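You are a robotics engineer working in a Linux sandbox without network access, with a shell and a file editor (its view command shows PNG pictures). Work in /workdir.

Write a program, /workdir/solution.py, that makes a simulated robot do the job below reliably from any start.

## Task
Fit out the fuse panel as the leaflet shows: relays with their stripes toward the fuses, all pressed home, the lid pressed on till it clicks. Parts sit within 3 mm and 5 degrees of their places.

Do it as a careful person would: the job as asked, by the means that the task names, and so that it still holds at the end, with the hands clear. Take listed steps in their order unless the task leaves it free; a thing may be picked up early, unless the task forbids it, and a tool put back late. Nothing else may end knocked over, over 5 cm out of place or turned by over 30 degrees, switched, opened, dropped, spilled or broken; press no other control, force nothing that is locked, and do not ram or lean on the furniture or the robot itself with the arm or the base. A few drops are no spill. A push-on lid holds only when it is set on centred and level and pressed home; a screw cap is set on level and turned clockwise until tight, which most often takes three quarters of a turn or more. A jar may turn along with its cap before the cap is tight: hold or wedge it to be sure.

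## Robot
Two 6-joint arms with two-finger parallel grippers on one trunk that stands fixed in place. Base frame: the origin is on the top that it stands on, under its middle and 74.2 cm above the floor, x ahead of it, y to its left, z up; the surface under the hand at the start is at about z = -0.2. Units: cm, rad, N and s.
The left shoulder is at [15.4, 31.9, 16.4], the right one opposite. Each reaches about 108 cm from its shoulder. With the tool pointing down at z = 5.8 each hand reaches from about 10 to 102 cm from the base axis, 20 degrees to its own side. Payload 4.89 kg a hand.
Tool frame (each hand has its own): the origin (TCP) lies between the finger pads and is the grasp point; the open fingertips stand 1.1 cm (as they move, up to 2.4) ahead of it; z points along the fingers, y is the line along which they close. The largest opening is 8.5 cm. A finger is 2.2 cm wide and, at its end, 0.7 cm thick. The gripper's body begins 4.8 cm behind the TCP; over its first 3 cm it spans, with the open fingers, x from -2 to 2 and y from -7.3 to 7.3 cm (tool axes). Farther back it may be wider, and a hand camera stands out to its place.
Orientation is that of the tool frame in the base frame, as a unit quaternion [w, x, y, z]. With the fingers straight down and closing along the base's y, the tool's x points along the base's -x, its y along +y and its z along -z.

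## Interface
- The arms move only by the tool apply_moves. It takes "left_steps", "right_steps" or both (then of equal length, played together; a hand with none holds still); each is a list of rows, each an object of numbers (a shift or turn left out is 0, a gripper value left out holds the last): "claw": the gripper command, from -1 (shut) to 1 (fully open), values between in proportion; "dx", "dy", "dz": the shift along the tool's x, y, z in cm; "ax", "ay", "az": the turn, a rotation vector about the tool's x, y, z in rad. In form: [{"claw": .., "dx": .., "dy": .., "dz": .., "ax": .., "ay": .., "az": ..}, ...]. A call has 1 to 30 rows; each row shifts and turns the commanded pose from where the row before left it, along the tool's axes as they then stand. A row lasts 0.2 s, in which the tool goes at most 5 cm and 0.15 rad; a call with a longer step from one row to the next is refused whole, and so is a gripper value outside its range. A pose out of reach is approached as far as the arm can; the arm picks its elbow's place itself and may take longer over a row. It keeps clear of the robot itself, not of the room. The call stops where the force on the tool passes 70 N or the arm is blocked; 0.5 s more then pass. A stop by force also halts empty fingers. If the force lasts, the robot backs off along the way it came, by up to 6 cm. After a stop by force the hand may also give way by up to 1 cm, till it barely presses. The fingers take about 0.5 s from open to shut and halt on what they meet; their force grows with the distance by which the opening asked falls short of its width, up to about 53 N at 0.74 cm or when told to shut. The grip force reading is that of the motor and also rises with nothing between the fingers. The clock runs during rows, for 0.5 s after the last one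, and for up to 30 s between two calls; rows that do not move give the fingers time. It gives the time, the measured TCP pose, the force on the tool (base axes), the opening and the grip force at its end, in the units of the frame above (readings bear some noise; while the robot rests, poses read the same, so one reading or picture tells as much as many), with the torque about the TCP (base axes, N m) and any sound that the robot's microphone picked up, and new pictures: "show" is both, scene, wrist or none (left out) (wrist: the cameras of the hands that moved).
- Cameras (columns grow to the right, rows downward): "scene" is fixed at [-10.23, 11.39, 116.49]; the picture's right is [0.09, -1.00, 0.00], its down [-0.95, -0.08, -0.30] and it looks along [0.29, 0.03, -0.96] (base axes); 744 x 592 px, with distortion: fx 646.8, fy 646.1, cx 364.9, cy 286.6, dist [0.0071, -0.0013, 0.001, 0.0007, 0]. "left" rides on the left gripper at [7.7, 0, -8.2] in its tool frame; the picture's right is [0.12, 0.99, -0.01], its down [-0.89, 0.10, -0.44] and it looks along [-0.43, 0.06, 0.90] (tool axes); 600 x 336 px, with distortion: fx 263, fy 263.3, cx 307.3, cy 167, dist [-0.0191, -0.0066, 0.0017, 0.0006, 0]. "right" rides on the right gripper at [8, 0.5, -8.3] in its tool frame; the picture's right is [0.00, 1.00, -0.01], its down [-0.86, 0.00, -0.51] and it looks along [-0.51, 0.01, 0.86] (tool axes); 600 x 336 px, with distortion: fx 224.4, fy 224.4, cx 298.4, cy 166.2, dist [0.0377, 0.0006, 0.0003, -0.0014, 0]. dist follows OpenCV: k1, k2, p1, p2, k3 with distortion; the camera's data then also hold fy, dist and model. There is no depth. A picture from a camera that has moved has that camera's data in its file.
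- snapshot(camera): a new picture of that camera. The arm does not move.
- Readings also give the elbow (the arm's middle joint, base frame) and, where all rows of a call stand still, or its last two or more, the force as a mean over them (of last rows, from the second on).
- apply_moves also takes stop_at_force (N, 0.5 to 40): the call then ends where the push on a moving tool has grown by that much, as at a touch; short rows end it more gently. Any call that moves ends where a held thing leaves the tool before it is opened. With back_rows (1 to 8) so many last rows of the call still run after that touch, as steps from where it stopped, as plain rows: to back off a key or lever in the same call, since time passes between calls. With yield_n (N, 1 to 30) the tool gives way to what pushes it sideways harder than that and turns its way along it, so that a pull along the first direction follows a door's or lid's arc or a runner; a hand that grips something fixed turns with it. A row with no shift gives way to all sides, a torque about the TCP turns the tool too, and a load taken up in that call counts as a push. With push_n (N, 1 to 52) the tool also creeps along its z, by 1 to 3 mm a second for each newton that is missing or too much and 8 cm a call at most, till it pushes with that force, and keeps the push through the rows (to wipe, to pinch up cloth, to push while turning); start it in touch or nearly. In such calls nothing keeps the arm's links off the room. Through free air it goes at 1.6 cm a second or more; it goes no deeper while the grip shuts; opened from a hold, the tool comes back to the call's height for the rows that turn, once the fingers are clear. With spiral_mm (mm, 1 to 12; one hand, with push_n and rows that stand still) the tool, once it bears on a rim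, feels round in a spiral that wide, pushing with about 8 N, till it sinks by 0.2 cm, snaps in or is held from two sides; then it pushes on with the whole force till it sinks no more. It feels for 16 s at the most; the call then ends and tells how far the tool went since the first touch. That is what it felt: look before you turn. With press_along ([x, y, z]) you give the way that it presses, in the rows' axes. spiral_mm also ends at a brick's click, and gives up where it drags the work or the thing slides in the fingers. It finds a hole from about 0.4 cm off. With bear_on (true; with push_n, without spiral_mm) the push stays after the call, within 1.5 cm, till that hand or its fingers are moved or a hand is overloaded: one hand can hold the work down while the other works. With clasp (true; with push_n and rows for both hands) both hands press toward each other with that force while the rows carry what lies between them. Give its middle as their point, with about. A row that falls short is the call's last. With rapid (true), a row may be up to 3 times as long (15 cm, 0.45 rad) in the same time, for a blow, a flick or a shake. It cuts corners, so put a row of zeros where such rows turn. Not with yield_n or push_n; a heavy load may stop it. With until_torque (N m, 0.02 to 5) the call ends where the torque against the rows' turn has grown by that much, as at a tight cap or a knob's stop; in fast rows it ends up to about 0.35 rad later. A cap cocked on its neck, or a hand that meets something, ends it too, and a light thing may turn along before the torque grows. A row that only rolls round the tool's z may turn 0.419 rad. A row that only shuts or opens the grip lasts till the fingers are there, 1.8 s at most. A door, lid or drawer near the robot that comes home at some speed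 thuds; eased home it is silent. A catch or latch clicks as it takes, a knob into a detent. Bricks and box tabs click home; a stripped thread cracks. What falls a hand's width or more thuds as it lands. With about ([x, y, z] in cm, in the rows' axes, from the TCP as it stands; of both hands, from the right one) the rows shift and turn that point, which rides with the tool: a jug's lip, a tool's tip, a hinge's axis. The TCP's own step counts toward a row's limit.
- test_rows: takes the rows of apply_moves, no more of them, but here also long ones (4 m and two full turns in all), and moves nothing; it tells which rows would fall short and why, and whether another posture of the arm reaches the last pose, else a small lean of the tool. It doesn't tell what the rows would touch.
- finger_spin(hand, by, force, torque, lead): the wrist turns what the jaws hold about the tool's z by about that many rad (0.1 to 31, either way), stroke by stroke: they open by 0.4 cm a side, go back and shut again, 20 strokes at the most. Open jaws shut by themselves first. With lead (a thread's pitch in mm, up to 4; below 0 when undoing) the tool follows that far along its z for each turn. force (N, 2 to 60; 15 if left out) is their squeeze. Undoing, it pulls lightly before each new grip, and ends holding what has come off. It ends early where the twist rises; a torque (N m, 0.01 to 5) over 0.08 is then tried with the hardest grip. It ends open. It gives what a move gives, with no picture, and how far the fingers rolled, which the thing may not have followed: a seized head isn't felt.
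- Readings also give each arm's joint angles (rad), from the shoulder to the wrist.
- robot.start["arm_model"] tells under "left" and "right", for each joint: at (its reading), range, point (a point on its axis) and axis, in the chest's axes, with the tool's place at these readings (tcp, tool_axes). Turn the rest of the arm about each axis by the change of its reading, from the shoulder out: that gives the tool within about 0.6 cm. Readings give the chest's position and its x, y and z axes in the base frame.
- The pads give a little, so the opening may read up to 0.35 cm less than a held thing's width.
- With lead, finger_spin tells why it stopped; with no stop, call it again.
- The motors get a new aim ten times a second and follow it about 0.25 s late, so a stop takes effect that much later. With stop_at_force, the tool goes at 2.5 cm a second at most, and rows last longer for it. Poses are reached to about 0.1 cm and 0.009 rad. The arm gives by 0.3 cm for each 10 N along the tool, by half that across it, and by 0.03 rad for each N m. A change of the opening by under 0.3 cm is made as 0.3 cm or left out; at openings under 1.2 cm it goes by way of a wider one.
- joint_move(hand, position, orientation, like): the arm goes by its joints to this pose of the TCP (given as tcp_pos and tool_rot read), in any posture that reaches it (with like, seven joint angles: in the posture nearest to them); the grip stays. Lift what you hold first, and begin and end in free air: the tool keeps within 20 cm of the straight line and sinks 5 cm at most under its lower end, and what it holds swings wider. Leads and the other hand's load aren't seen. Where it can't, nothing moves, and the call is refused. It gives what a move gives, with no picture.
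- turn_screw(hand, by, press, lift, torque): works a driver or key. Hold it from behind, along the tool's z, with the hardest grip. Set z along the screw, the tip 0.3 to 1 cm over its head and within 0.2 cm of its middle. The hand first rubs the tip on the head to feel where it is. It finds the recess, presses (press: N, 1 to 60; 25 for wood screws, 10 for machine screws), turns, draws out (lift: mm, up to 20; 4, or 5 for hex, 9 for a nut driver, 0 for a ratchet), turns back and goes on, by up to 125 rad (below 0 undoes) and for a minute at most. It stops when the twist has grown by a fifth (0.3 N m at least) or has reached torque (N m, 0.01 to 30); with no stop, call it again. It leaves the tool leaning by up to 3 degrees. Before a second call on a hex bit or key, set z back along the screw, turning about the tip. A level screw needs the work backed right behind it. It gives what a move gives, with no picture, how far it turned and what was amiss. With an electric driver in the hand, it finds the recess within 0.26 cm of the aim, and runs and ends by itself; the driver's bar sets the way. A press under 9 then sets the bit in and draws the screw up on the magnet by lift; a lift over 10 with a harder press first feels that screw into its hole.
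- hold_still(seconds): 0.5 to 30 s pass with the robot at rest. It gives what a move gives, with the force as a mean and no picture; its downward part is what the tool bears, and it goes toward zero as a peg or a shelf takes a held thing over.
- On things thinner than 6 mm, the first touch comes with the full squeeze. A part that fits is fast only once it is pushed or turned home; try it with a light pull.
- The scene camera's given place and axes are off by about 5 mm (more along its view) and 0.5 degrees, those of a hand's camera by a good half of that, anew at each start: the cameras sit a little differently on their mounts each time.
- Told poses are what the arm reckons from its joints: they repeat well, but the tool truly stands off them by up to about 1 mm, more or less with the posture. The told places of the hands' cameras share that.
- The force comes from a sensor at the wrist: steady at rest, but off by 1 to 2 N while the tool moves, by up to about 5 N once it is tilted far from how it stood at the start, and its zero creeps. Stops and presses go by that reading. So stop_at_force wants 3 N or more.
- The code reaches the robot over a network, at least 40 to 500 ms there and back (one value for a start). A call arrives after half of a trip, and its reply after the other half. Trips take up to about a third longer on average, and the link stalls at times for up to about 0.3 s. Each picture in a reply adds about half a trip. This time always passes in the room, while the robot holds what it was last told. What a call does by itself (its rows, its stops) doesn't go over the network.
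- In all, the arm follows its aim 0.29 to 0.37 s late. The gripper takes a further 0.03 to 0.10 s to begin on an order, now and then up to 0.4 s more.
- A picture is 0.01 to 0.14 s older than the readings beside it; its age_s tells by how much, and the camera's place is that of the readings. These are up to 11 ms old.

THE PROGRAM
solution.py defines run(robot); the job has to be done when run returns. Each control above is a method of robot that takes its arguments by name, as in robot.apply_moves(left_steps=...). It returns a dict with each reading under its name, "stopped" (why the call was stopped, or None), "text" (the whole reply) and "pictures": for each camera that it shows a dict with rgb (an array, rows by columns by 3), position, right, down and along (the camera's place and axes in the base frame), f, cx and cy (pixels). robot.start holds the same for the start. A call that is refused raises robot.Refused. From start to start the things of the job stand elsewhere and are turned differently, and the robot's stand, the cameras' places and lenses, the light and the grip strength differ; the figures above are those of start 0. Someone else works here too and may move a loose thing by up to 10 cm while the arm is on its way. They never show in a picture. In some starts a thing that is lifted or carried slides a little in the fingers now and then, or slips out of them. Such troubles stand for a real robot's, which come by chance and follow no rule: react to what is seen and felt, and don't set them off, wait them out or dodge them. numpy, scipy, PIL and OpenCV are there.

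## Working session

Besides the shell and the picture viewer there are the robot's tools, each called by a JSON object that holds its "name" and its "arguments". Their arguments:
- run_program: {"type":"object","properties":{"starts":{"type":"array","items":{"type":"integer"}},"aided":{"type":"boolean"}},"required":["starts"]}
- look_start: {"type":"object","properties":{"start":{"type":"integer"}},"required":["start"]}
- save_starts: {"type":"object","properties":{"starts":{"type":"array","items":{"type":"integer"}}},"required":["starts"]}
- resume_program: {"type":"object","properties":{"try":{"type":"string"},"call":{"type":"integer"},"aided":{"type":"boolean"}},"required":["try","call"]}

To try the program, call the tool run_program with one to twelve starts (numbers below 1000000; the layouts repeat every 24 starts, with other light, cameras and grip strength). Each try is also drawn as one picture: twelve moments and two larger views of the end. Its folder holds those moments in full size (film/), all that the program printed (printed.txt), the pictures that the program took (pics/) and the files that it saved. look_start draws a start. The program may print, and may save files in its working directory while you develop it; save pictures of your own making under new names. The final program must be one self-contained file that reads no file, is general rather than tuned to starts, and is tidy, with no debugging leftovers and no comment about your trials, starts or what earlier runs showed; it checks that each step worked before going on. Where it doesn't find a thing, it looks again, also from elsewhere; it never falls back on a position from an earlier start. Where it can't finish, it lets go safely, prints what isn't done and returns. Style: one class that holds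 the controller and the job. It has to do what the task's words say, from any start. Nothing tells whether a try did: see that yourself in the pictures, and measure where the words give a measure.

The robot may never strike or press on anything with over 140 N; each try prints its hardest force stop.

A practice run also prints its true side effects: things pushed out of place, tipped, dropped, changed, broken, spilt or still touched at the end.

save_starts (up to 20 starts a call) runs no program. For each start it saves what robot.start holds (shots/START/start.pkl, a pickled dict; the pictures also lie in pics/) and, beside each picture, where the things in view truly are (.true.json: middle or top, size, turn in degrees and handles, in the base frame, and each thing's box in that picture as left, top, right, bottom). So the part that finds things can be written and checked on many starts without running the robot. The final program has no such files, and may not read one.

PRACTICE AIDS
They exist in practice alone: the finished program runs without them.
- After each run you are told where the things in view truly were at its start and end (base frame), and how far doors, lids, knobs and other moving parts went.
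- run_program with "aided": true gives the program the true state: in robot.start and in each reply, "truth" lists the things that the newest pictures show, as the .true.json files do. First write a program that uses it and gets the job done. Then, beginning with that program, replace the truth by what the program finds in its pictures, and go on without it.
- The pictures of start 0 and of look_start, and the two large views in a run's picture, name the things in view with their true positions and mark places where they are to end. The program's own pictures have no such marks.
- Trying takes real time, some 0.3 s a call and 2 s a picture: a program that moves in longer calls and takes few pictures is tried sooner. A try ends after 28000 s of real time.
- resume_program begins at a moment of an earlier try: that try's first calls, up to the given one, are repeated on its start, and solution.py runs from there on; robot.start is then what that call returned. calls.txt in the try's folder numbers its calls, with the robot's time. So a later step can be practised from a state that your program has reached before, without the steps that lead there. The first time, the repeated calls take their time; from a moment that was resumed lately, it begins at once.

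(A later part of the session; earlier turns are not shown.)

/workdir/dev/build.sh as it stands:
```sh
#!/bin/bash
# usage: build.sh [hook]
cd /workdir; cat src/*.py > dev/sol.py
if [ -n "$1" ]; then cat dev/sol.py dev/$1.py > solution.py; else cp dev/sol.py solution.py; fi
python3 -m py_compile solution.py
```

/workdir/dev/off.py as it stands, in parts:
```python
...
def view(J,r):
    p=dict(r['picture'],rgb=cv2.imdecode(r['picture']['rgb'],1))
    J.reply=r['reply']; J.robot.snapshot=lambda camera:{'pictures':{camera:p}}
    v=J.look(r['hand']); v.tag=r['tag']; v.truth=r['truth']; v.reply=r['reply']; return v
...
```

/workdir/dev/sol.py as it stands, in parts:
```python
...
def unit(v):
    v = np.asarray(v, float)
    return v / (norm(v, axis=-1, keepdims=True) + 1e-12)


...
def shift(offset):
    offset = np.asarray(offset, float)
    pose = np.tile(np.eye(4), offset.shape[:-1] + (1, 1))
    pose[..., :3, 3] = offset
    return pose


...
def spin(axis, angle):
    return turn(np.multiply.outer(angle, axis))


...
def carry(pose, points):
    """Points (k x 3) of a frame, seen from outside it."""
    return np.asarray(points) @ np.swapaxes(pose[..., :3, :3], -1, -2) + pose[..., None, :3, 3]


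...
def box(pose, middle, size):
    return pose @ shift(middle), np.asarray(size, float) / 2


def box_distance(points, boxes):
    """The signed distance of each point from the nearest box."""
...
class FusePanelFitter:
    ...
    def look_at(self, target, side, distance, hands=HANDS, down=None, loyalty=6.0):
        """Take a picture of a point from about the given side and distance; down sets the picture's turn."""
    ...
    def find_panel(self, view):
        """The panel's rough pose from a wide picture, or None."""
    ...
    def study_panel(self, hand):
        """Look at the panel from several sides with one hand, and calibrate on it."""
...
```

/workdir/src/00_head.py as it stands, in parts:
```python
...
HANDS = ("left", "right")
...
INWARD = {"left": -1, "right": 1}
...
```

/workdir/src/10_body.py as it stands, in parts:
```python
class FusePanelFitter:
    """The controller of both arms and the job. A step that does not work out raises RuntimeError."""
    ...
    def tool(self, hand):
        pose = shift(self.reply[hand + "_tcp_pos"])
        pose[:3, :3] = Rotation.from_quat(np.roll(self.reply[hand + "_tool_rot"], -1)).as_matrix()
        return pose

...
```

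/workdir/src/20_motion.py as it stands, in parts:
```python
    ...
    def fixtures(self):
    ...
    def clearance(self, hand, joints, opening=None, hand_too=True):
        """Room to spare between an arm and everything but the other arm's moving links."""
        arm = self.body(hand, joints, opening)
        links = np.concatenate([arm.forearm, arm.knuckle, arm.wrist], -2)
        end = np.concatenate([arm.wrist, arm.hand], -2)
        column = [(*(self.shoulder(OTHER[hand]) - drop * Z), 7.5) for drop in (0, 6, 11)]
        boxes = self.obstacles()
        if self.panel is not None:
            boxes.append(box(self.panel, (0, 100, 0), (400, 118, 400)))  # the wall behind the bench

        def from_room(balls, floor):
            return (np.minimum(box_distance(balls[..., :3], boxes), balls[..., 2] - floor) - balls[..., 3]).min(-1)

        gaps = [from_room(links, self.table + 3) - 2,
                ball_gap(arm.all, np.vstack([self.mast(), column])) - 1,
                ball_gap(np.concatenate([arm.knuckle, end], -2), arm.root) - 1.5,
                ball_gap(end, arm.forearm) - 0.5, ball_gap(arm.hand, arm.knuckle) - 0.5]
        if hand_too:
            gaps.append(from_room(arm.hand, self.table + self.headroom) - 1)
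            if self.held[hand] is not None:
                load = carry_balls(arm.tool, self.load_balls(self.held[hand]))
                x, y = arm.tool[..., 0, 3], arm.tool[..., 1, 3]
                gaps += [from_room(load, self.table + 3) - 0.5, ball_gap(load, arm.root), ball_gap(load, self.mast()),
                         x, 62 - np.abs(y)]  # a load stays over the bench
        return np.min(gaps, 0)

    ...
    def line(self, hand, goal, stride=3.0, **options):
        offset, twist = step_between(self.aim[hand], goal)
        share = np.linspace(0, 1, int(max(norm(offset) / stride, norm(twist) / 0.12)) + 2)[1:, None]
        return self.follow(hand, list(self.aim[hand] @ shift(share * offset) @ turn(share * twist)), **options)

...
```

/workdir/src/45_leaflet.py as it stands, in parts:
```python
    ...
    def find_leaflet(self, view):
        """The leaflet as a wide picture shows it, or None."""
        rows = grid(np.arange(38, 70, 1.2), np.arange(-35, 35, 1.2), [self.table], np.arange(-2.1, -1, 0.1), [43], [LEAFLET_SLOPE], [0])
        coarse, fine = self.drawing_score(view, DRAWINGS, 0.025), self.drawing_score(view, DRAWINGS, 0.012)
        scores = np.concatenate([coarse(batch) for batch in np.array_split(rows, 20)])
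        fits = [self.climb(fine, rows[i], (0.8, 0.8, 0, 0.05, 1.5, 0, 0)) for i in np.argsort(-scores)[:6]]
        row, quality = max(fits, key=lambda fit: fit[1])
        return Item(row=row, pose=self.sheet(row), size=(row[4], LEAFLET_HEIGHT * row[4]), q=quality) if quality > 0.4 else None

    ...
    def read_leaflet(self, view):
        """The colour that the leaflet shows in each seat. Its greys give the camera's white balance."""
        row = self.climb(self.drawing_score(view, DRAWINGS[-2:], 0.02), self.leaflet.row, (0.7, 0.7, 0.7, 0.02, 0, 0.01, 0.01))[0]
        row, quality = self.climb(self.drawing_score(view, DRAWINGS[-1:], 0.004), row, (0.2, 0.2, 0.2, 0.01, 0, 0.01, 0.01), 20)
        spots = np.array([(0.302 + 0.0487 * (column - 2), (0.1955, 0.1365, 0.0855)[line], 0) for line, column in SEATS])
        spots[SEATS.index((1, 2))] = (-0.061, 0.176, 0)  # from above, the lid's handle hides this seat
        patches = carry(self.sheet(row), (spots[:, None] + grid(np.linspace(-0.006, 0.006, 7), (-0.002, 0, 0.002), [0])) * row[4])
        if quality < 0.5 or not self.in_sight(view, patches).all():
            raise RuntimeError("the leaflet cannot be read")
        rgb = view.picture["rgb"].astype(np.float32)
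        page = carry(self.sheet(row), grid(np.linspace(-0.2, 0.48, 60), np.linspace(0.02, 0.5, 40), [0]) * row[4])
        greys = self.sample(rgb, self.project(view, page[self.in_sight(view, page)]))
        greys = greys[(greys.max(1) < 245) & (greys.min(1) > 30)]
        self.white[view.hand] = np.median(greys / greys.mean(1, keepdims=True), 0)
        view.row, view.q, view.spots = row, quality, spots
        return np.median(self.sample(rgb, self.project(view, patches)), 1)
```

View /workdir/tmp/a.png

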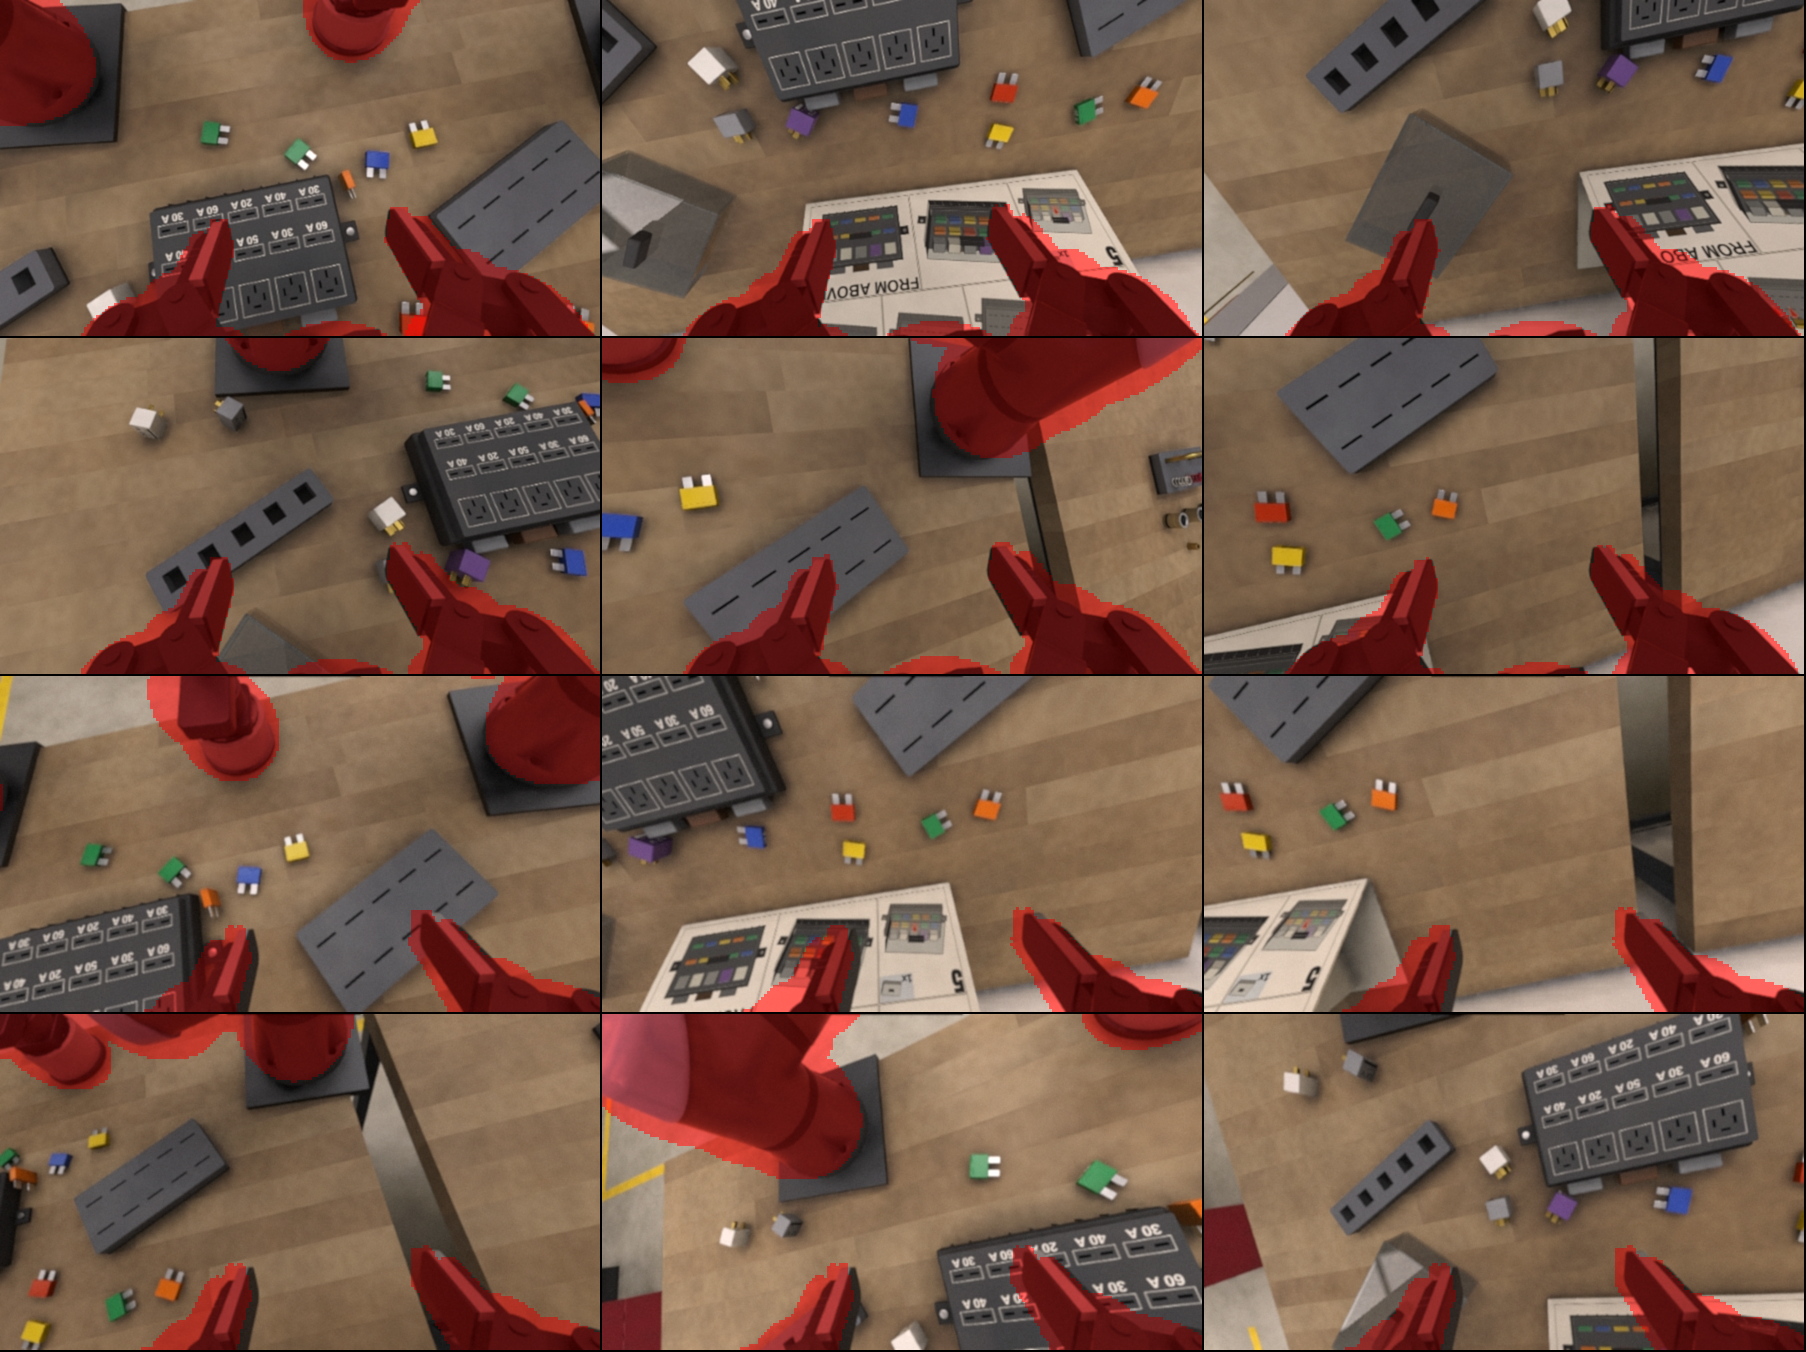

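View /workdir/tmp/b.png

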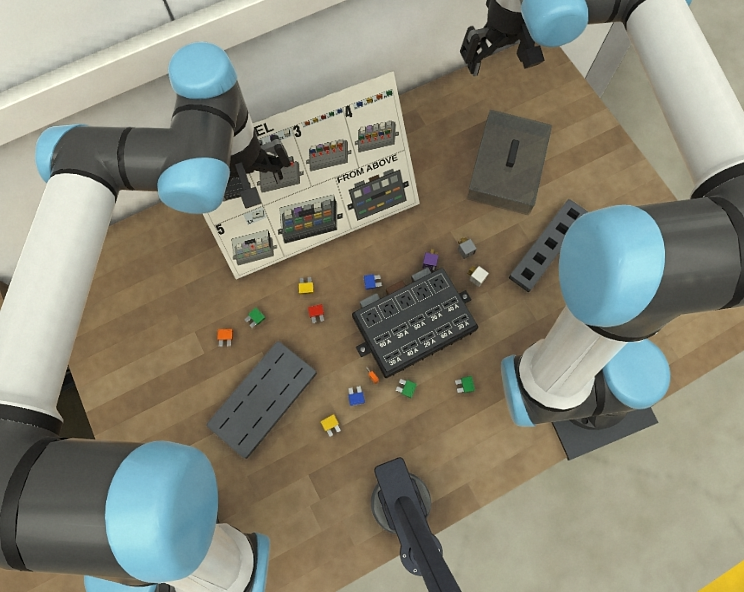

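```bash
cd /workdir; python3 - <<'E'
import re
def sub(f,a,b):
    s=open(f).read(); assert a in s,(f,a); open(f,'w').write(s.replace(a,b))
sub('src/45_leaflet.py',", q=quality) if quality > 0.4",") if quality > 0.5")
sub('src/45_leaflet.py',"        view.row, view.q, view.spots = row, quality, spots\n","")
sub('src/20_motion.py',"""                x, y = arm.tool[..., 0, 3], arm.tool[..., 1, 3]
""","""                over_bench = -box_distance(arm.tool[..., :3, 3], [box(self.panel, (0, 4, 0), (116, 70, 200))])
""")
sub('src/20_motion.py',""",
                         x, 62 - np.abs(y)]  # a load stays over the bench""",", over_bench]")
E
cat > dev/ed.py <<'E'
def sub(f,a,b,n=1):
    f='/workdir/'+f; s=open(f).read(); assert s.count(a)>=1,(f,a); assert n==0 or s.count(a)==n,(f,a,s.count(a)); open(f,'w').write(s.replace(a,b))
E
cat > dev/collect.py <<'E'


def run(robot):
    import pickle, time
    J = FusePanelFitter(robot); rec = []; truth = {}; t0 = time.time()
    snap = robot.snapshot
    class R:
        start = robot.start; Refused = robot.Refused; apply_moves = robot.apply_moves; test_rows = robot.test_rows
        @staticmethod
        def snapshot(camera):
            o = snap(camera=camera)
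            for t in o.get('truth', []): truth[(t['name'], tuple(t['centre']))] = t
            rec.append(dict(tag=tag, hand=camera, picture=o['pictures'][camera], truth=o.get('truth'), reply={k: v for k, v in J.reply.items() if k not in ('pictures', 'truth', 'text')}))
            return o
    J.robot = R
    try:
        for h in HANDS:
            g = J.aim[h].copy(); g[2, 3] = 38; J.line(h, g)
        tag = 'wide'
        v = J.look_at((42, 0, 0), (-0.35, 0, 1), 48, ['right'], X, 30)
        J.panel = J.find_panel(v); J.scale = 0.96
        v = J.look_at((55, 0, 10), (-0.8, 0, 1), 48, ['right'], X, 30)
        J.leaflet = J.find_leaflet(v); J.headroom = 7.5
        for h in ('right', 'left'):
            tag = 'cal'; J.study_panel(h)
            T = J.leaflet.pose
            tag = 'leaf'; J.look_at(carry(T, np.array([[.2, .14, 0]]) * J.leaflet.size[0])[0], T[:3, 2], 21, [h], unit(T[:3, 1] * (1, 1, 0)), 20)
            right, back, _, middle = J.panel[:3].T
            s = INWARD[h]; tag = 'survey'
            for u, v in ((13, 13), (40, 17), (42, -6), (13, -16)):
                J.look_at(middle + s * u * right + v * back - 4 * Z, Z - 0.35 * np.sign(v) * back, 31, [h], back, 10)
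            J.look_at((10, s * 26, 0), (.3, -.3 * s, 1), 31, [h], X, 10)
        parts = [t for t in truth.values() if t['name'] in ('blade fuse', 'cube relay')]
        boxes = J.fixtures() + [box(shift(t['centre']) @ spin(Z, np.radians(t['yaw'])), (0, 0, 0), t['size']) for t in truth.values() if 'holder' in t['name'] or 'lid' in t['name']]
        parts.sort(key=lambda t: box_distance(np.array(t['centre']), boxes) - 10 * (t['tilt'] != 90))
        for t in [t for t in parts if 'fuse' in t['name']][:3] + [t for t in parts if 'relay' in t['name']][:3]:
            a = J.random.uniform(0, 6.3); d = np.array([np.cos(a), np.sin(a), 0]); tag = ('close', t['name'], tuple(t['centre']))
            v = J.look_at(t['centre'], Z + .45 * d, 19)
            J.look_at(t['centre'], Z - .45 * d, 19, [v.hand])
    finally:
        for r in rec: r['picture'] = dict(r['picture'], rgb=cv2.imencode('.png', r['picture']['rgb'])[1])
        pickle.dump(dict(rec=rec, truth=list(truth.values()), start={k: v for k, v in robot.start.items()}), open('rec.pkl', 'wb'))
        print(len(truth))
E
dev/build.sh collect; rm -rf runs/011_start{25,26,27,28,34,36}; mkdir -p old; mv runs/010* runs/011* old/
```

```text
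(no output)
```

{"name": "run_program", "arguments": {"starts": [24,25,26,27,28,32,34,36,37,38,39,40], "aided": true}}

```text
start 24: the program ran to its end; ended at 133 s after 73 calls; force stops 0; side effects: none; picture: runs/012_start24/film.png
truly, at the start (base frame, cm): blade fuse middle [19.5, 40.2, 0.3], turned -63.0 degrees; blade fuse middle [43.0, 6.1, 0.3], turned -10.0 degrees; blade fuse middle [49.4, 29.4, 0.3], turned 141.0 degrees; blade fuse middle [36.9, 51.4, 0.3], turned 166.0 degrees; blade fuse middle [37.2, 24.2, 2.2], turned 14.0 degrees; blade fuse middle [26.1, 20.8, 0.3], turned -10.0 degrees; blade fuse middle [43.6, 16.3, 0.3], turned 116.0 degrees; blade fuse middle [53.6, 42.6, 0.3], turned 92.0 degrees; cube relay middle [8.8, -25.6, 1.2], turned 131.0 degrees; cube relay middle [18.1, -7.9, 1.2], turned -174.0 degrees; cube relay middle [45.4, -1.4, 1.2], turned -173.0 degrees; cube relay middle [35.5, -7.9, 1.2], turned -29.0 degrees; cube relay middle [23.6, -34.3, 1.2], turned 140.0 degrees; panel lid middle [35.5, -22.6, 3.2], turned 70.0 degrees; fuse holder middle [34.8, 35.7, 0.8], turned -99.0 degrees; fuse panel leaflet middle [62.6, 11.2, 13.8], turned -97.0 degrees
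truly, at the end (base frame, cm): blade fuse middle [19.5, 40.2, 0.3], turned -63.0 degrees; blade fuse middle [43.0, 6.1, 0.3], turned -10.0 degrees; blade fuse middle [49.4, 29.4, 0.3], turned 141.0 degrees; blade fuse middle [10.2, 24.3, 0.3], turned 152.0 degrees; blade fuse middle [36.9, 51.4, 0.3], turned 166.0 degrees; blade fuse middle [37.2, 24.2, 2.2], turned 14.0 degrees; blade fuse middle [26.1, 20.8, 0.3], turned -10.0 degrees; blade fuse middle [43.6, 16.3, 0.3], turned 116.0 degrees; blade fuse middle [53.6, 42.6, 0.3], turned 92.0 degrees; blade fuse middle [19.5, 27.6, 0.3], turned 22.0 degrees; cube relay middle [8.8, -25.6, 1.2], turned 131.0 degrees; cube relay middle [18.1, -7.9, 1.2], turned -174.0 degrees; cube relay middle [45.4, -1.4, 1.2], turned -173.0 degrees; cube relay middle [35.5, -7.9, 1.2], turned -29.0 degrees; cube relay middle [23.6, -34.3, 1.2], turned 140.0 degrees; panel lid middle [35.5, -22.6, 3.2], turned 70.0 degrees
19

start 25: the program ran to its end; ended at 123 s after 72 calls; force stops 0; side effects: none; picture: runs/012_start25/film.png
truly, at the start (base frame, cm): blade fuse middle [32.4, 2.2, 0.2], turned 91.0 degrees; blade fuse middle [39.4, 1.6, 0.2], turned 110.0 degrees; blade fuse middle [7.8, -7.1, 0.2], turned 45.0 degrees; blade fuse middle [5.6, 13.8, 0.2], turned 72.0 degrees; blade fuse middle [43.5, 27.4, 0.2], turned -62.0 degrees; blade fuse middle [35.5, 19.9, 0.2], turned 88.0 degrees; blade fuse middle [6.7, 7.1, 0.2], turned -39.0 degrees; blade fuse middle [16.2, -3.2, 0.2], turned 118.0 degrees; blade fuse middle [16.7, 5.1, 0.2], turned 80.0 degrees; blade fuse middle [32.1, 30.9, 0.2], turned -144.0 degrees; cube relay middle [11.7, -15.0, 1.1], turned -53.0 degrees; cube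 relay middle [38.8, -21.3, 1.1], turned 31.0 degrees; cube relay middle [20.9, -30.0, 1.1], turned 96.0 degrees; cube relay middle [46.4, -2.5, 1.1], turned 92.0 degrees; cube relay middle [45.9, -9.1, 1.1], turned -112.0 degrees; panel lid middle [42.4, -39.3, 2.9], turned 101.0 degrees
truly, at the end (base frame, cm): blade fuse middle [32.4, 2.2, 0.2], turned 91.0 degrees; blade fuse middle [39.4, 1.6, 0.2], turned 110.0 degrees; blade fuse middle [7.8, -7.1, 0.2], turned 45.0 degrees; blade fuse middle [5.6, 13.8, 0.2], turned 72.0 degrees; blade fuse middle [43.5, 27.4, 0.2], turned -62.0 degrees; blade fuse middle [35.5, 19.9, 0.2], turned 88.0 degrees; blade fuse middle [6.7, 7.1, 0.2], turned -39.0 degrees; blade fuse middle [16.2, -3.2, 0.2], turned 118.0 degrees; blade fuse middle [16.7, 5.1, 0.2], turned 80.0 degrees; blade fuse middle [32.1, 30.9, 0.2], turned -144.0 degrees; cube relay middle [11.7, -15.0, 1.1], turned -53.0 degrees; cube relay middle [38.8, -21.3, 1.1], turned 31.0 degrees; cube relay middle [20.9, -30.0, 1.1], turned 96.0 degrees; cube relay middle [46.4, -2.5, 1.1], turned 92.0 degrees; cube relay middle [45.9, -9.1, 1.1], turned -112.0 degrees; panel lid middle [42.4, -39.3, 2.9], turned 101.0 degrees
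16

start 26: the program ran to its end; ended at 154 s after 72 calls; force stops 0; side effects: none; picture: runs/012_start26/film.png
truly, at the start (base frame, cm): blade fuse middle [39.0, 3.2, -0.4], turned -59.0 degrees; blade fuse middle [42.8, 13.8, -0.4], turned 32.0 degrees; blade fuse middle [45.7, -1.2, -0.4], turned -39.0 degrees; blade fuse middle [14.4, 12.7, -0.4], turned 59.0 degrees; blade fuse middle [46.0, 24.8, -0.4], turned 163.0 degrees; blade fuse middle [17.5, 18.9, -0.4], turned 70.0 degrees; blade fuse middle [19.4, 33.2, -0.4], turned -61.0 degrees; blade fuse middle [41.8, 31.4, -0.4], turned -74.0 degrees; blade fuse middle [41.0, 21.2, -0.4], turned 176.0 degrees; blade fuse middle [11.5, -5.7, -0.4], turned 24.0 degrees; cube relay middle [13.7, -19.1, 0.6], turned -112.0 degrees; cube relay middle [21.6, -11.6, 0.6], turned 6.0 degrees; cube relay middle [12.8, -25.9, 0.6], turned -143.0 degrees; cube relay middle [31.3, -8.7, 0.6], turned 36.0 degrees; cube relay middle [29.5, -26.7, 0.6], turned -80.0 degrees; panel lid middle [45.4, -20.9, 2.5], turned -96.0 degrees
truly, at the end (base frame, cm): blade fuse middle [39.0, 3.2, -0.4], turned -59.0 degrees; blade fuse middle [42.8, 13.8, -0.4], turned 32.0 degrees; blade fuse middle [45.7, -1.2, -0.4], turned -39.0 degrees; blade fuse middle [14.4, 12.7, -0.4], turned 59.0 degrees; blade fuse middle [46.0, 24.8, -0.4], turned 163.0 degrees; blade fuse middle [17.5, 18.9, -0.4], turned 70.0 degrees; blade fuse middle [41.8, 31.4, -0.4], turned -74.0 degrees; blade fuse middle [41.0, 21.2, -0.4], turned 176.0 degrees; blade fuse middle [11.5, -5.7, -0.4], turned 24.0 degrees; cube relay middle [13.7, -19.1, 0.6], turned -112.0 degrees; cube relay middle [21.6, -11.6, 0.6],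 turned 6.0 degrees; cube relay middle [12.8, -25.9, 0.6], turned -143.0 degrees; cube relay middle [31.3, -8.7, 0.6], turned 36.0 degrees; cube relay middle [29.5, -26.7, 0.6], turned -80.0 degrees; panel lid middle [45.4, -20.9, 2.5], turned -96.0 degrees; relay holder middle [22.5, -28.6, 0.2], turned -94.0 degrees
16

start 27: the program ran to its end; ended at 116 s after 73 calls; force stops 0; side effects: none; picture: runs/012_start27/film.png
truly, at the start (base frame, cm): blade fuse middle [8.8, 26.0, -0.4], turned -119.0 degrees; blade fuse middle [22.0, 34.9, -0.4], turned -15.0 degrees; blade fuse middle [18.3, 10.7, -0.4], turned -102.0 degrees; blade fuse middle [49.2, 35.3, -0.4], turned -85.0 degrees; blade fuse middle [24.8, 25.5, -0.4], turned 63.0 degrees; blade fuse middle [49.5, 18.8, -0.4], turned 105.0 degrees; blade fuse middle [40.3, 15.1, -0.4], turned -8.0 degrees; blade fuse middle [42.1, 41.6, -0.4], turned -38.0 degrees; blade fuse middle [41.9, 8.2, -0.4], turned 17.0 degrees; blade fuse middle [49.3, 6.7, -0.4], turned -116.0 degrees; cube relay middle [10.4, -28.1, 0.5], turned 62.0 degrees; cube relay middle [28.6, -8.6, 0.5], turned -32.0 degrees; cube relay middle [47.4, -7.0, 0.5], turned -126.0 degrees; cube relay middle [45.8, 0.0, 0.5], turned 136.0 degrees; cube relay middle [26.9, -14.1, 0.5], turned 143.0 degrees; panel lid middle [42.2, -24.0, 2.3], turned -78.0 degrees
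truly, at the end (base frame, cm): blade fuse middle [8.8, 26.0, -0.4], turned -119.0 degrees; blade fuse middle [18.3, 10.7, -0.4], turned -102.0 degrees; blade fuse middle [49.2, 35.3, -0.4], turned -85.0 degrees; blade fuse middle [24.8, 25.5, -0.4], turned 63.0 degrees; blade fuse middle [49.5, 18.8, -0.4], turned 105.0 degrees; blade fuse middle [40.3, 15.1, -0.4], turned -8.0 degrees; blade fuse middle [42.1, 41.6, -0.4], turned -38.0 degrees; blade fuse middle [41.9, 8.2, -0.4], turned 17.0 degrees; blade fuse middle [49.3, 6.7, -0.4], turned -116.0 degrees; cube relay middle [10.4, -28.1, 0.5], turned 62.0 degrees; cube relay middle [28.6, -8.6, 0.5], turned -32.0 degrees; cube relay middle [47.4, -7.0, 0.5], turned -126.0 degrees; cube relay middle [45.8, 0.0, 0.5], turned 136.0 degrees; cube relay middle [26.9, -14.1, 0.5], turned 143.0 degrees; panel lid middle [42.2, -24.0, 2.3], turned -78.0 degrees; relay holder middle [14.4, -24.0, 0.1], turned -42.0 degrees
16

start 28: the program ran to its end; ended at 144 s after 72 calls; force stops 0; side effects: none; picture: runs/012_start28/film.png
truly, at the start (base frame, cm): blade fuse middle [6.1, 16.9, -0.1], turned 159.0 degrees; blade fuse middle [15.9, 14.3, -0.1], turned 8.0 degrees; blade fuse middle [46.1, 20.1, -0.1], turned 84.0 degrees; blade fuse middle [38.3, -18.3, -0.1], turned 149.0 degrees; blade fuse middle [34.3, 38.2, -0.1], turned 108.0 degrees; blade fuse middle [41.6, 13.9, -0.1], turned 151.0 degrees; blade fuse middle [11.8, -8.7, -0.1], turned 98.0 degrees; blade fuse middle [40.9, 0.5, -0.1], turned 173.0 degrees; blade fuse middle [47.8, 0.6, -0.1], turned 10.0 degrees; blade fuse middle [12.2, 21.2, -0.1], turned 99.0 degrees; cube relay middle [18.4, -36.6, 0.8], turned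 -5.0 degrees; cube relay middle [36.9, -39.6, 0.8], turned -103.0 degrees; cube relay middle [25.2, -18.3, 0.8], turned -73.0 degrees; cube relay middle [49.9, -22.5, 0.8], turned 130.0 degrees; cube relay middle [42.4, -8.5, 0.8], turned -40.0 degrees; panel lid middle [52.7, -41.6, 2.7], turned 40.0 degrees
truly, at the end (base frame, cm): blade fuse middle [6.1, 16.9, -0.1], turned 159.0 degrees; blade fuse middle [15.9, 14.3, -0.1], turned 8.0 degrees; blade fuse middle [46.1, 20.1, -0.1], turned 84.0 degrees; blade fuse middle [38.3, -18.3, -0.1], turned 149.0 degrees; blade fuse middle [34.3, 38.2, -0.1], turned 108.0 degrees; blade fuse middle [41.6, 13.9, -0.1], turned 151.0 degrees; blade fuse middle [11.8, -8.7, -0.1], turned 98.0 degrees; blade fuse middle [40.9, 0.5, -0.1], turned 173.0 degrees; blade fuse middle [47.8, 0.6, -0.1], turned 10.0 degrees; blade fuse middle [12.2, 21.2, -0.1], turned 99.0 degrees; cube relay middle [36.9, -39.6, 0.8], turned -103.0 degrees; cube relay middle [25.2, -18.3, 0.8], turned -73.0 degrees; cube relay middle [49.9, -22.5, 0.8], turned 130.0 degrees; cube relay middle [42.4, -8.5, 0.8], turned -40.0 degrees; panel lid middle [52.7, -41.6, 2.7], turned 40.0 degrees; relay holder middle [29.0, -34.2, 0.4], turned -81.0 degrees
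19

start 32: the program ran to its end; ended at 165 s after 72 calls; force stops 0; side effects: none; picture: runs/012_start32/film.png
truly, at the start (base frame, cm): blade fuse middle [46.0, 3.0, -0.3], turned -105.0 degrees; blade fuse middle [17.6, 7.4, -0.3], turned 98.0 degrees; blade fuse middle [43.0, 14.9, -0.3], turned 23.0 degrees; blade fuse middle [19.3, -8.5, -0.3], turned -44.0 degrees; blade fuse middle [15.8, -19.4, -0.3], turned -10.0 degrees; blade fuse middle [23.8, -3.1, 0.7], turned 34.0 degrees; blade fuse middle [41.2, 21.6, -0.3], turned 71.0 degrees; blade fuse middle [39.5, 2.9, -0.3], turned 83.0 degrees; blade fuse middle [21.3, 1.0, -0.3], turned -99.0 degrees; blade fuse middle [42.0, -10.1, -0.3], turned 168.0 degrees; cube relay middle [35.6, -30.4, 0.7], turned 30.0 degrees; cube relay middle [42.1, -22.9, 0.7], turned -47.0 degrees; cube relay middle [42.1, -30.7, 0.7], turned 7.0 degrees; panel lid middle [56.9, -47.4, 2.6], turned -37.0 degrees; fuse panel leaflet middle [63.2, -4.1, 12.5], turned -86.0 degrees; relay holder middle [36.6, -47.5, 0.3], turned -59.0 degrees
truly, at the end (base frame, cm): blade fuse middle [46.0, 3.0, -0.3], turned -105.0 degrees; blade fuse middle [17.6, 7.4, -0.3], turned 98.0 degrees; blade fuse middle [43.0, 14.9, -0.3], turned 23.0 degrees; blade fuse middle [19.3, -8.5, -0.3], turned -44.0 degrees; blade fuse middle [15.8, -19.4, -0.3], turned -10.0 degrees; blade fuse middle [23.8, -3.1, 0.7], turned 34.0 degrees; blade fuse middle [41.2, 21.6, -0.3], turned 71.0 degrees; blade fuse middle [39.5, 2.9, -0.3], turned 83.0 degrees; blade fuse middle [21.3, 1.0, -0.3], turned -99.0 degrees; cube relay middle [35.6, -30.4, 0.7], turned 30.0 degrees; cube relay middle [20.2, -59.8, 0.7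], turned 163.0 degrees; cube relay middle [19.7, -49.4, 0.7], turned -125.0 degrees; panel lid middle [56.9, -47.4, 2.6], turned -37.0 degrees; relay holder middle [36.6, -47.5, 0.3], turned -59.0 degrees
19

start 34: the program ran to its end; ended at 154 s after 74 calls; force stops 0; side effects: none; picture: runs/012_start34/film.png
truly, at the start (base frame, cm): blade fuse middle [30.8, 47.6, 0.3], turned 84.0 degrees; blade fuse middle [37.9, 16.8, 0.3], turned 67.0 degrees; blade fuse middle [42.6, 51.3, 0.3], turned 115.0 degrees; blade fuse middle [44.1, 7.0, 0.3], turned 175.0 degrees; blade fuse middle [37.6, 46.3, 0.3], turned 58.0 degrees; blade fuse middle [43.8, 1.2, 0.3], turned 29.0 degrees; blade fuse middle [43.7, 16.8, 0.3], turned -82.0 degrees; blade fuse middle [19.2, 32.7, 0.3], turned -55.0 degrees; blade fuse middle [28.4, 37.4, 0.3], turned -173.0 degrees; blade fuse middle [7.4, 7.3, 0.3], turned -144.0 degrees; cube relay middle [31.4, -21.5, 1.2], turned -30.0 degrees; cube relay middle [11.3, -16.5, 1.2], turned -157.0 degrees; cube relay middle [33.3, -14.1, 1.2], turned -21.0 degrees; cube relay middle [10.1, -2.1, 1.2], turned -23.0 degrees; cube relay middle [13.4, 4.8, 1.2], turned -57.0 degrees; panel lid middle [36.9, -38.8, 3.1], turned 175.0 degrees
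truly, at the end (base frame, cm): blade fuse middle [37.9, 16.8, 0.3], turned 67.0 degrees; blade fuse middle [44.1, 7.0, 0.3], turned 175.0 degrees; blade fuse middle [43.8, 1.2, 0.3], turned 29.0 degrees; blade fuse middle [43.7, 16.8, 0.3], turned -82.0 degrees; blade fuse middle [7.4, 7.3, 0.3], turned -144.0 degrees; cube relay middle [31.4, -21.5, 1.2], turned -30.0 degrees; cube relay middle [11.3, -16.5, 1.2], turned -157.0 degrees; cube relay middle [33.3, -14.1, 1.2], turned -21.0 degrees; cube relay middle [10.1, -2.1, 1.2], turned -23.0 degrees; cube relay middle [13.4, 4.8, 1.2], turned -57.0 degrees; panel lid middle [36.9, -38.8, 3.1], turned 175.0 degrees; relay holder middle [22.2, -25.9, 0.8], turned -108.0 degrees; fuse panel leaflet middle [62.5, -8.4, 13.5], turned -101.0 degrees
16

start 36: the program ran to its end; ended at 134 s after 73 calls; force stops 0; side effects: none; picture: runs/012_start36/film.png
truly, at the start (base frame, cm): blade fuse middle [42.0, 2.2, -0.5], turned -55.0 degrees; blade fuse middle [8.9, 18.3, -0.5], turned 63.0 degrees; blade fuse middle [45.7, 11.8, -0.5], turned -143.0 degrees; blade fuse middle [28.4, 12.4, -0.5], turned 89.0 degrees; blade fuse middle [45.4, -5.0, -0.5], turned -53.0 degrees; blade fuse middle [16.9, 15.6, -0.5], turned -129.0 degrees; blade fuse middle [16.1, 31.7, -0.5], turned 122.0 degrees; blade fuse middle [23.0, 14.8, -0.5], turned 10.0 degrees; blade fuse middle [48.3, 18.3, -0.5], turned 67.0 degrees; blade fuse middle [20.0, 8.2, -0.5], turned 9.0 degrees; cube relay middle [11.5, -20.0, 0.4], turned -120.0 degrees; cube relay middle [15.5, -27.3, 0.4], turned 166.0 degrees; cube relay middle [33.2, -14.9, 0.4], turned -35.0 degrees; cube relay middle [18.8, -10.8,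 0.4], turned 20.0 degrees; cube relay middle [1.8, -20.5, 0.4], turned -34.0 degrees; panel lid middle [39.1, -28.7, 2.2], turned 161.0 degrees
truly, at the end (base frame, cm): blade fuse middle [42.0, 2.2, -0.5], turned -55.0 degrees; blade fuse middle [8.9, 18.3, -0.5], turned 63.0 degrees; blade fuse middle [45.7, 11.8, -0.5], turned -143.0 degrees; blade fuse middle [28.4, 12.4, -0.5], turned 89.0 degrees; blade fuse middle [45.4, -5.0, -0.5], turned -53.0 degrees; blade fuse middle [16.9, 15.6, -0.5], turned -129.0 degrees; blade fuse middle [16.1, 31.7, -0.5], turned 122.0 degrees; blade fuse middle [23.0, 14.8, -0.5], turned 10.0 degrees; blade fuse middle [48.3, 18.3, -0.5], turned 67.0 degrees; blade fuse middle [20.0, 8.2, -0.5], turned 9.0 degrees; cube relay middle [11.5, -20.0, 0.4], turned -120.0 degrees; cube relay middle [15.5, -27.3, 0.4], turned 166.0 degrees; cube relay middle [33.2, -14.9, 0.4], turned -35.0 degrees; cube relay middle [18.8, -10.8, 0.4], turned 20.0 degrees; cube relay middle [1.8, -20.5, 0.4], turned -34.0 degrees; panel lid middle [39.1, -28.7, 2.2], turned 161.0 degrees
16

start 37: the program ran to its end; ended at 122 s after 72 calls; force stops 0; side effects: none; picture: runs/012_start37/film.png
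truly, at the start (base frame, cm): blade fuse middle [48.7, 11.2, 0.4], turned -37.0 degrees; blade fuse middle [57.4, 32.5, 0.4], turned -51.0 degrees; blade fuse middle [51.9, 49.3, 0.4], turned -53.0 degrees; blade fuse middle [32.0, 19.2, 1.0], turned -171.0 degrees; blade fuse middle [13.7, 30.3, 0.4], turned 144.0 degrees; blade fuse middle [26.3, 28.0, 0.4], turned -33.0 degrees; blade fuse middle [38.4, 48.9, 0.4], turned -96.0 degrees; blade fuse middle [43.7, 28.1, 0.4], turned 33.0 degrees; blade fuse middle [38.7, 20.5, 0.4], turned 65.0 degrees; cube relay middle [11.0, 3.5, 1.3], turned -113.0 degrees; cube relay middle [31.4, -38.0, 1.3], turned -91.0 degrees; cube relay middle [45.2, -1.3, 1.3], turned 118.0 degrees; cube relay middle [22.6, -13.8, 1.3], turned -120.0 degrees; cube relay middle [40.4, 6.3, 1.3], turned 132.0 degrees; panel lid middle [37.3, -19.7, 3.2], turned 94.0 degrees; fuse panel leaflet middle [61.2, -12.4, 14.3], turned -101.0 degrees
truly, at the end (base frame, cm): blade fuse middle [19.6, 43.1, 0.4], turned 48.0 degrees; blade fuse middle [48.7, 11.2, 0.4], turned -37.0 degrees; blade fuse middle [57.4, 32.5, 0.4], turned -51.0 degrees; blade fuse middle [51.9, 49.3, 0.4], turned -53.0 degrees; blade fuse middle [32.0, 19.2, 1.0], turned -171.0 degrees; blade fuse middle [13.7, 30.3, 0.4], turned 144.0 degrees; blade fuse middle [26.3, 28.0, 0.4], turned -33.0 degrees; blade fuse middle [38.4, 48.9, 0.4], turned -96.0 degrees; blade fuse middle [43.7, 28.1, 0.4], turned 33.0 degrees; blade fuse middle [38.7, 20.5, 0.4], turned 65.0 degrees; cube relay middle [11.0, 3.5, 1.3], turned -113.0 degrees; cube relay middle [31.4, -38.0, 1.3], turned -91.0 degrees; cube relay middle [45.2, -1.3, 1.3], turned 118.0 degrees; cube relay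 middle [22.6, -13.8, 1.3], turned -120.0 degrees; cube relay middle [40.4, 6.3, 1.3], turned 132.0 degrees; panel lid middle [37.3, -19.7, 3.2], turned 94.0 degrees
19

start 38: the program crashed; ended at 127 s after 68 calls; force stops 0; side effects: none; picture: runs/012_start38/film.png
truly, at the start (base frame, cm): blade fuse middle [10.4, 1.1, 0.2], turned -155.0 degrees; blade fuse middle [0.4, 27.9, 0.2], turned 30.0 degrees; blade fuse middle [9.3, 11.5, 0.2], turned -20.0 degrees; blade fuse middle [6.7, -6.8, 0.2], turned -153.0 degrees; blade fuse middle [12.9, -19.9, 0.2], turned 95.0 degrees; blade fuse middle [37.5, 7.5, 0.2], turned 115.0 degrees; blade fuse middle [2.4, 17.3, 0.2], turned 64.0 degrees; blade fuse middle [23.1, 2.5, 0.3], turned -109.0 degrees; blade fuse middle [39.1, -12.6, 0.2], turned -169.0 degrees; blade fuse middle [40.0, -0.5, 0.2], turned -44.0 degrees; cube relay middle [33.2, -30.9, 1.1], turned -57.0 degrees; cube relay middle [22.7, -39.2, 1.1], turned -135.0 degrees; cube relay middle [10.5, -13.1, 1.1], turned -65.0 degrees; cube relay middle [36.8, -54.1, 1.1], turned -133.0 degrees; panel lid middle [45.3, -31.1, 3.1], turned -86.0 degrees; fuse panel leaflet middle [62.4, -4.7, 13.6], turned -77.0 degrees
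truly, at the end (base frame, cm): blade fuse middle [10.4, 1.1, 0.2], turned -155.0 degrees; blade fuse middle [0.4, 27.9, 0.2], turned 30.0 degrees; blade fuse middle [9.3, 11.5, 0.2], turned -20.0 degrees; blade fuse middle [6.7, -6.8, 0.2], turned -153.0 degrees; blade fuse middle [12.9, -19.9, 0.2], turned 95.0 degrees; blade fuse middle [37.5, 7.5, 0.2], turned 115.0 degrees; blade fuse middle [2.4, 17.3, 0.2], turned 64.0 degrees; blade fuse middle [23.1, 2.5, 0.3], turned -109.0 degrees; blade fuse middle [39.1, -12.6, 0.2], turned -169.0 degrees; blade fuse middle [40.0, -0.5, 0.2], turned -44.0 degrees; cube relay middle [33.2, -30.9, 1.1], turned -57.0 degrees; cube relay middle [22.7, -39.2, 1.1], turned -135.0 degrees; cube relay middle [10.5, -13.1, 1.1], turned -65.0 degrees; cube relay middle [13.4, -32.0, 1.1], turned -44.0 degrees; cube relay middle [36.8, -54.1, 1.1], turned -133.0 degrees; panel lid middle [45.3, -31.1, 3.1], turned -86.0 degrees
19
Traceback (most recent call last):
  File "solution.py", line 761, in run
    v = J.look_at(t['centre'], Z + .45 * d, 19)
  File "solution.py", line 555, in look_at
    self.travel(hand, joints, WIDEST, sight)
    ~~~~~~~~~~~^^^^^^^^^^^^^^^^^^^^^^^^^^^^^
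  File "solution.py", line 448, in travel
    raise RuntimeError(f"the {hand} arm finds no clear way")
RuntimeError: the left arm finds no clear way

start 39: the program ran to its end; ended at 149 s after 73 calls; force stops 0; side effects: none; picture: runs/012_start39/film.png
truly, at the start (base frame, cm): blade fuse middle [16.6, 34.1, -0.1], turned -25.0 degrees; blade fuse middle [31.7, 8.5, -0.1], turned 99.0 degrees; blade fuse middle [39.8, 21.4, -0.1], turned -106.0 degrees; blade fuse middle [17.5, -8.6, -0.1], turned -155.0 degrees; blade fuse middle [17.9, -2.9, -0.1], turned 52.0 degrees; blade fuse middle [11.3, 15.8, -0.1], turned 49.0 degrees; blade fuse middle [23.5, 6.6, -0.1], turned 145.0 degrees; blade fuse middle [43.6, 1.9, -0.1], turned 62.0 degrees; blade fuse middle [23.0, 43.1, -0.1], turned 123.0 degrees; cube relay middle [20.6, -34.0, 0.8], turned -104.0 degrees; cube relay middle [40.3, -19.6, 0.8], turned -44.0 degrees; cube relay middle [33.6, -30.1, 0.8], turned -66.0 degrees; cube relay middle [42.6, -8.9, 0.8], turned -4.0 degrees; panel lid middle [52.0, -40.8, 2.6], turned -90.0 degrees; fuse panel leaflet middle [58.4, -1.7, 12.4], turned -89.0 degrees
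truly, at the end (base frame, cm): blade fuse middle [16.6, 34.1, -0.1], turned -25.0 degrees; blade fuse middle [31.7, 8.5, -0.1], turned 99.0 degrees; blade fuse middle [39.8, 21.4, -0.1], turned -106.0 degrees; blade fuse middle [17.5, -8.6, -0.1], turned -155.0 degrees; blade fuse middle [17.9, -2.9, -0.1], turned 52.0 degrees; blade fuse middle [11.3, 15.8, -0.1], turned 49.0 degrees; blade fuse middle [23.5, 6.6, -0.1], turned 145.0 degrees; blade fuse middle [43.6, 1.9, -0.1], turned 62.0 degrees; blade fuse middle [23.0, 43.1, -0.1], turned 123.0 degrees; cube relay middle [20.6, -34.0, 0.8], turned -104.0 degrees; cube relay middle [40.3, -19.6, 0.8], turned -44.0 degrees; cube relay middle [33.6, -30.1, 0.8], turned -66.0 degrees; cube relay middle [42.6, -8.9, 0.8], turned -4.0 degrees; cube relay middle [15.3, -20.3, 0.8], turned 36.0 degrees; panel lid middle [52.0, -40.8, 2.6], turned -90.0 degrees; fuse panel leaflet middle [58.4, -1.7, 12.4], turned -89.0 degrees
18

start 40: the program crashed; ended at 21 s after 14 calls; force stops 0; side effects: none; picture: runs/012_start40/film.png
truly, at the start (base frame, cm): blade fuse middle [35.6, 14.2, 0.3], turned 175.0 degrees; blade fuse middle [37.3, 34.4, 0.3], turned -33.0 degrees; blade fuse middle [19.0, 22.0, 0.3], turned -59.0 degrees; blade fuse middle [41.7, 39.9, 0.3], turned -149.0 degrees; blade fuse middle [18.7, 42.3, 0.3], turned 64.0 degrees; blade fuse middle [5.1, 24.8, 0.3], turned -40.0 degrees; blade fuse middle [9.5, 18.3, 0.3], turned -41.0 degrees; blade fuse middle [32.3, 25.2, 0.3], turned 36.0 degrees; blade fuse middle [32.4, 6.4, 0.3], turned -131.0 degrees; blade fuse middle [46.6, 33.6, 0.3], turned 46.0 degrees; cube relay middle [21.2, -9.6, 1.2], turned -121.0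 degrees; cube relay middle [27.1, -14.9, 1.2], turned 89.0 degrees; cube relay middle [31.1, -0.9, 1.2], turned 120.0 degrees; cube relay middle [15.2, -8.7, 1.2], turned -164.0 degrees; panel lid middle [30.1, -33.8, 3.1], turned -83.0 degrees; fuse panel leaflet middle [54.9, 0.0, 14.1], turned -102.0 degrees
truly, at the end (base frame, cm): blade fuse middle [35.6, 14.2, 0.3], turned 175.0 degrees; blade fuse middle [37.3, 34.4, 0.3], turned -33.0 degrees; blade fuse middle [19.0, 22.0, 0.3], turned -59.0 degrees; blade fuse middle [41.7, 39.9, 0.3], turned -149.0 degrees; blade fuse middle [18.7, 42.3, 0.3], turned 64.0 degrees; blade fuse middle [5.1, 24.8, 0.3], turned -40.0 degrees; blade fuse middle [9.5, 18.3, 0.3], turned -41.0 degrees; blade fuse middle [32.3, 25.2, 0.3], turned 36.0 degrees; blade fuse middle [32.4, 6.4, 0.3], turned -131.0 degrees; blade fuse middle [46.6, 33.6, 0.3], turned 46.0 degrees; cube relay middle [21.2, -9.6, 1.2], turned -121.0 degrees; cube relay middle [27.1, -14.9, 1.2], turned 89.0 degrees; cube relay middle [31.1, -0.9, 1.2], turned 120.0 degrees; cube relay middle [15.2, -8.7, 1.2], turned -164.0 degrees; panel lid middle [30.1, -33.8, 3.1], turned -83.0 degrees; fuse panel leaflet middle [54.9, 0.0, 14.1], turned -102.0 degrees
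16
Traceback (most recent call last):
  File "solution.py", line 748, in run
    tag = 'cal'; J.study_panel(h)
                 ~~~~~~~~~~~~~^^^
  File "solution.py", line 673, in study_panel
    self.calibrate(hand, views)
    ~~~~~~~~~~~~~~^^^^^^^^^^^^^
  File "solution.py", line 659, in calibrate
    raise RuntimeError("the pictures of the panel do not agree")
RuntimeError: the pictures of the panel do not agree
```

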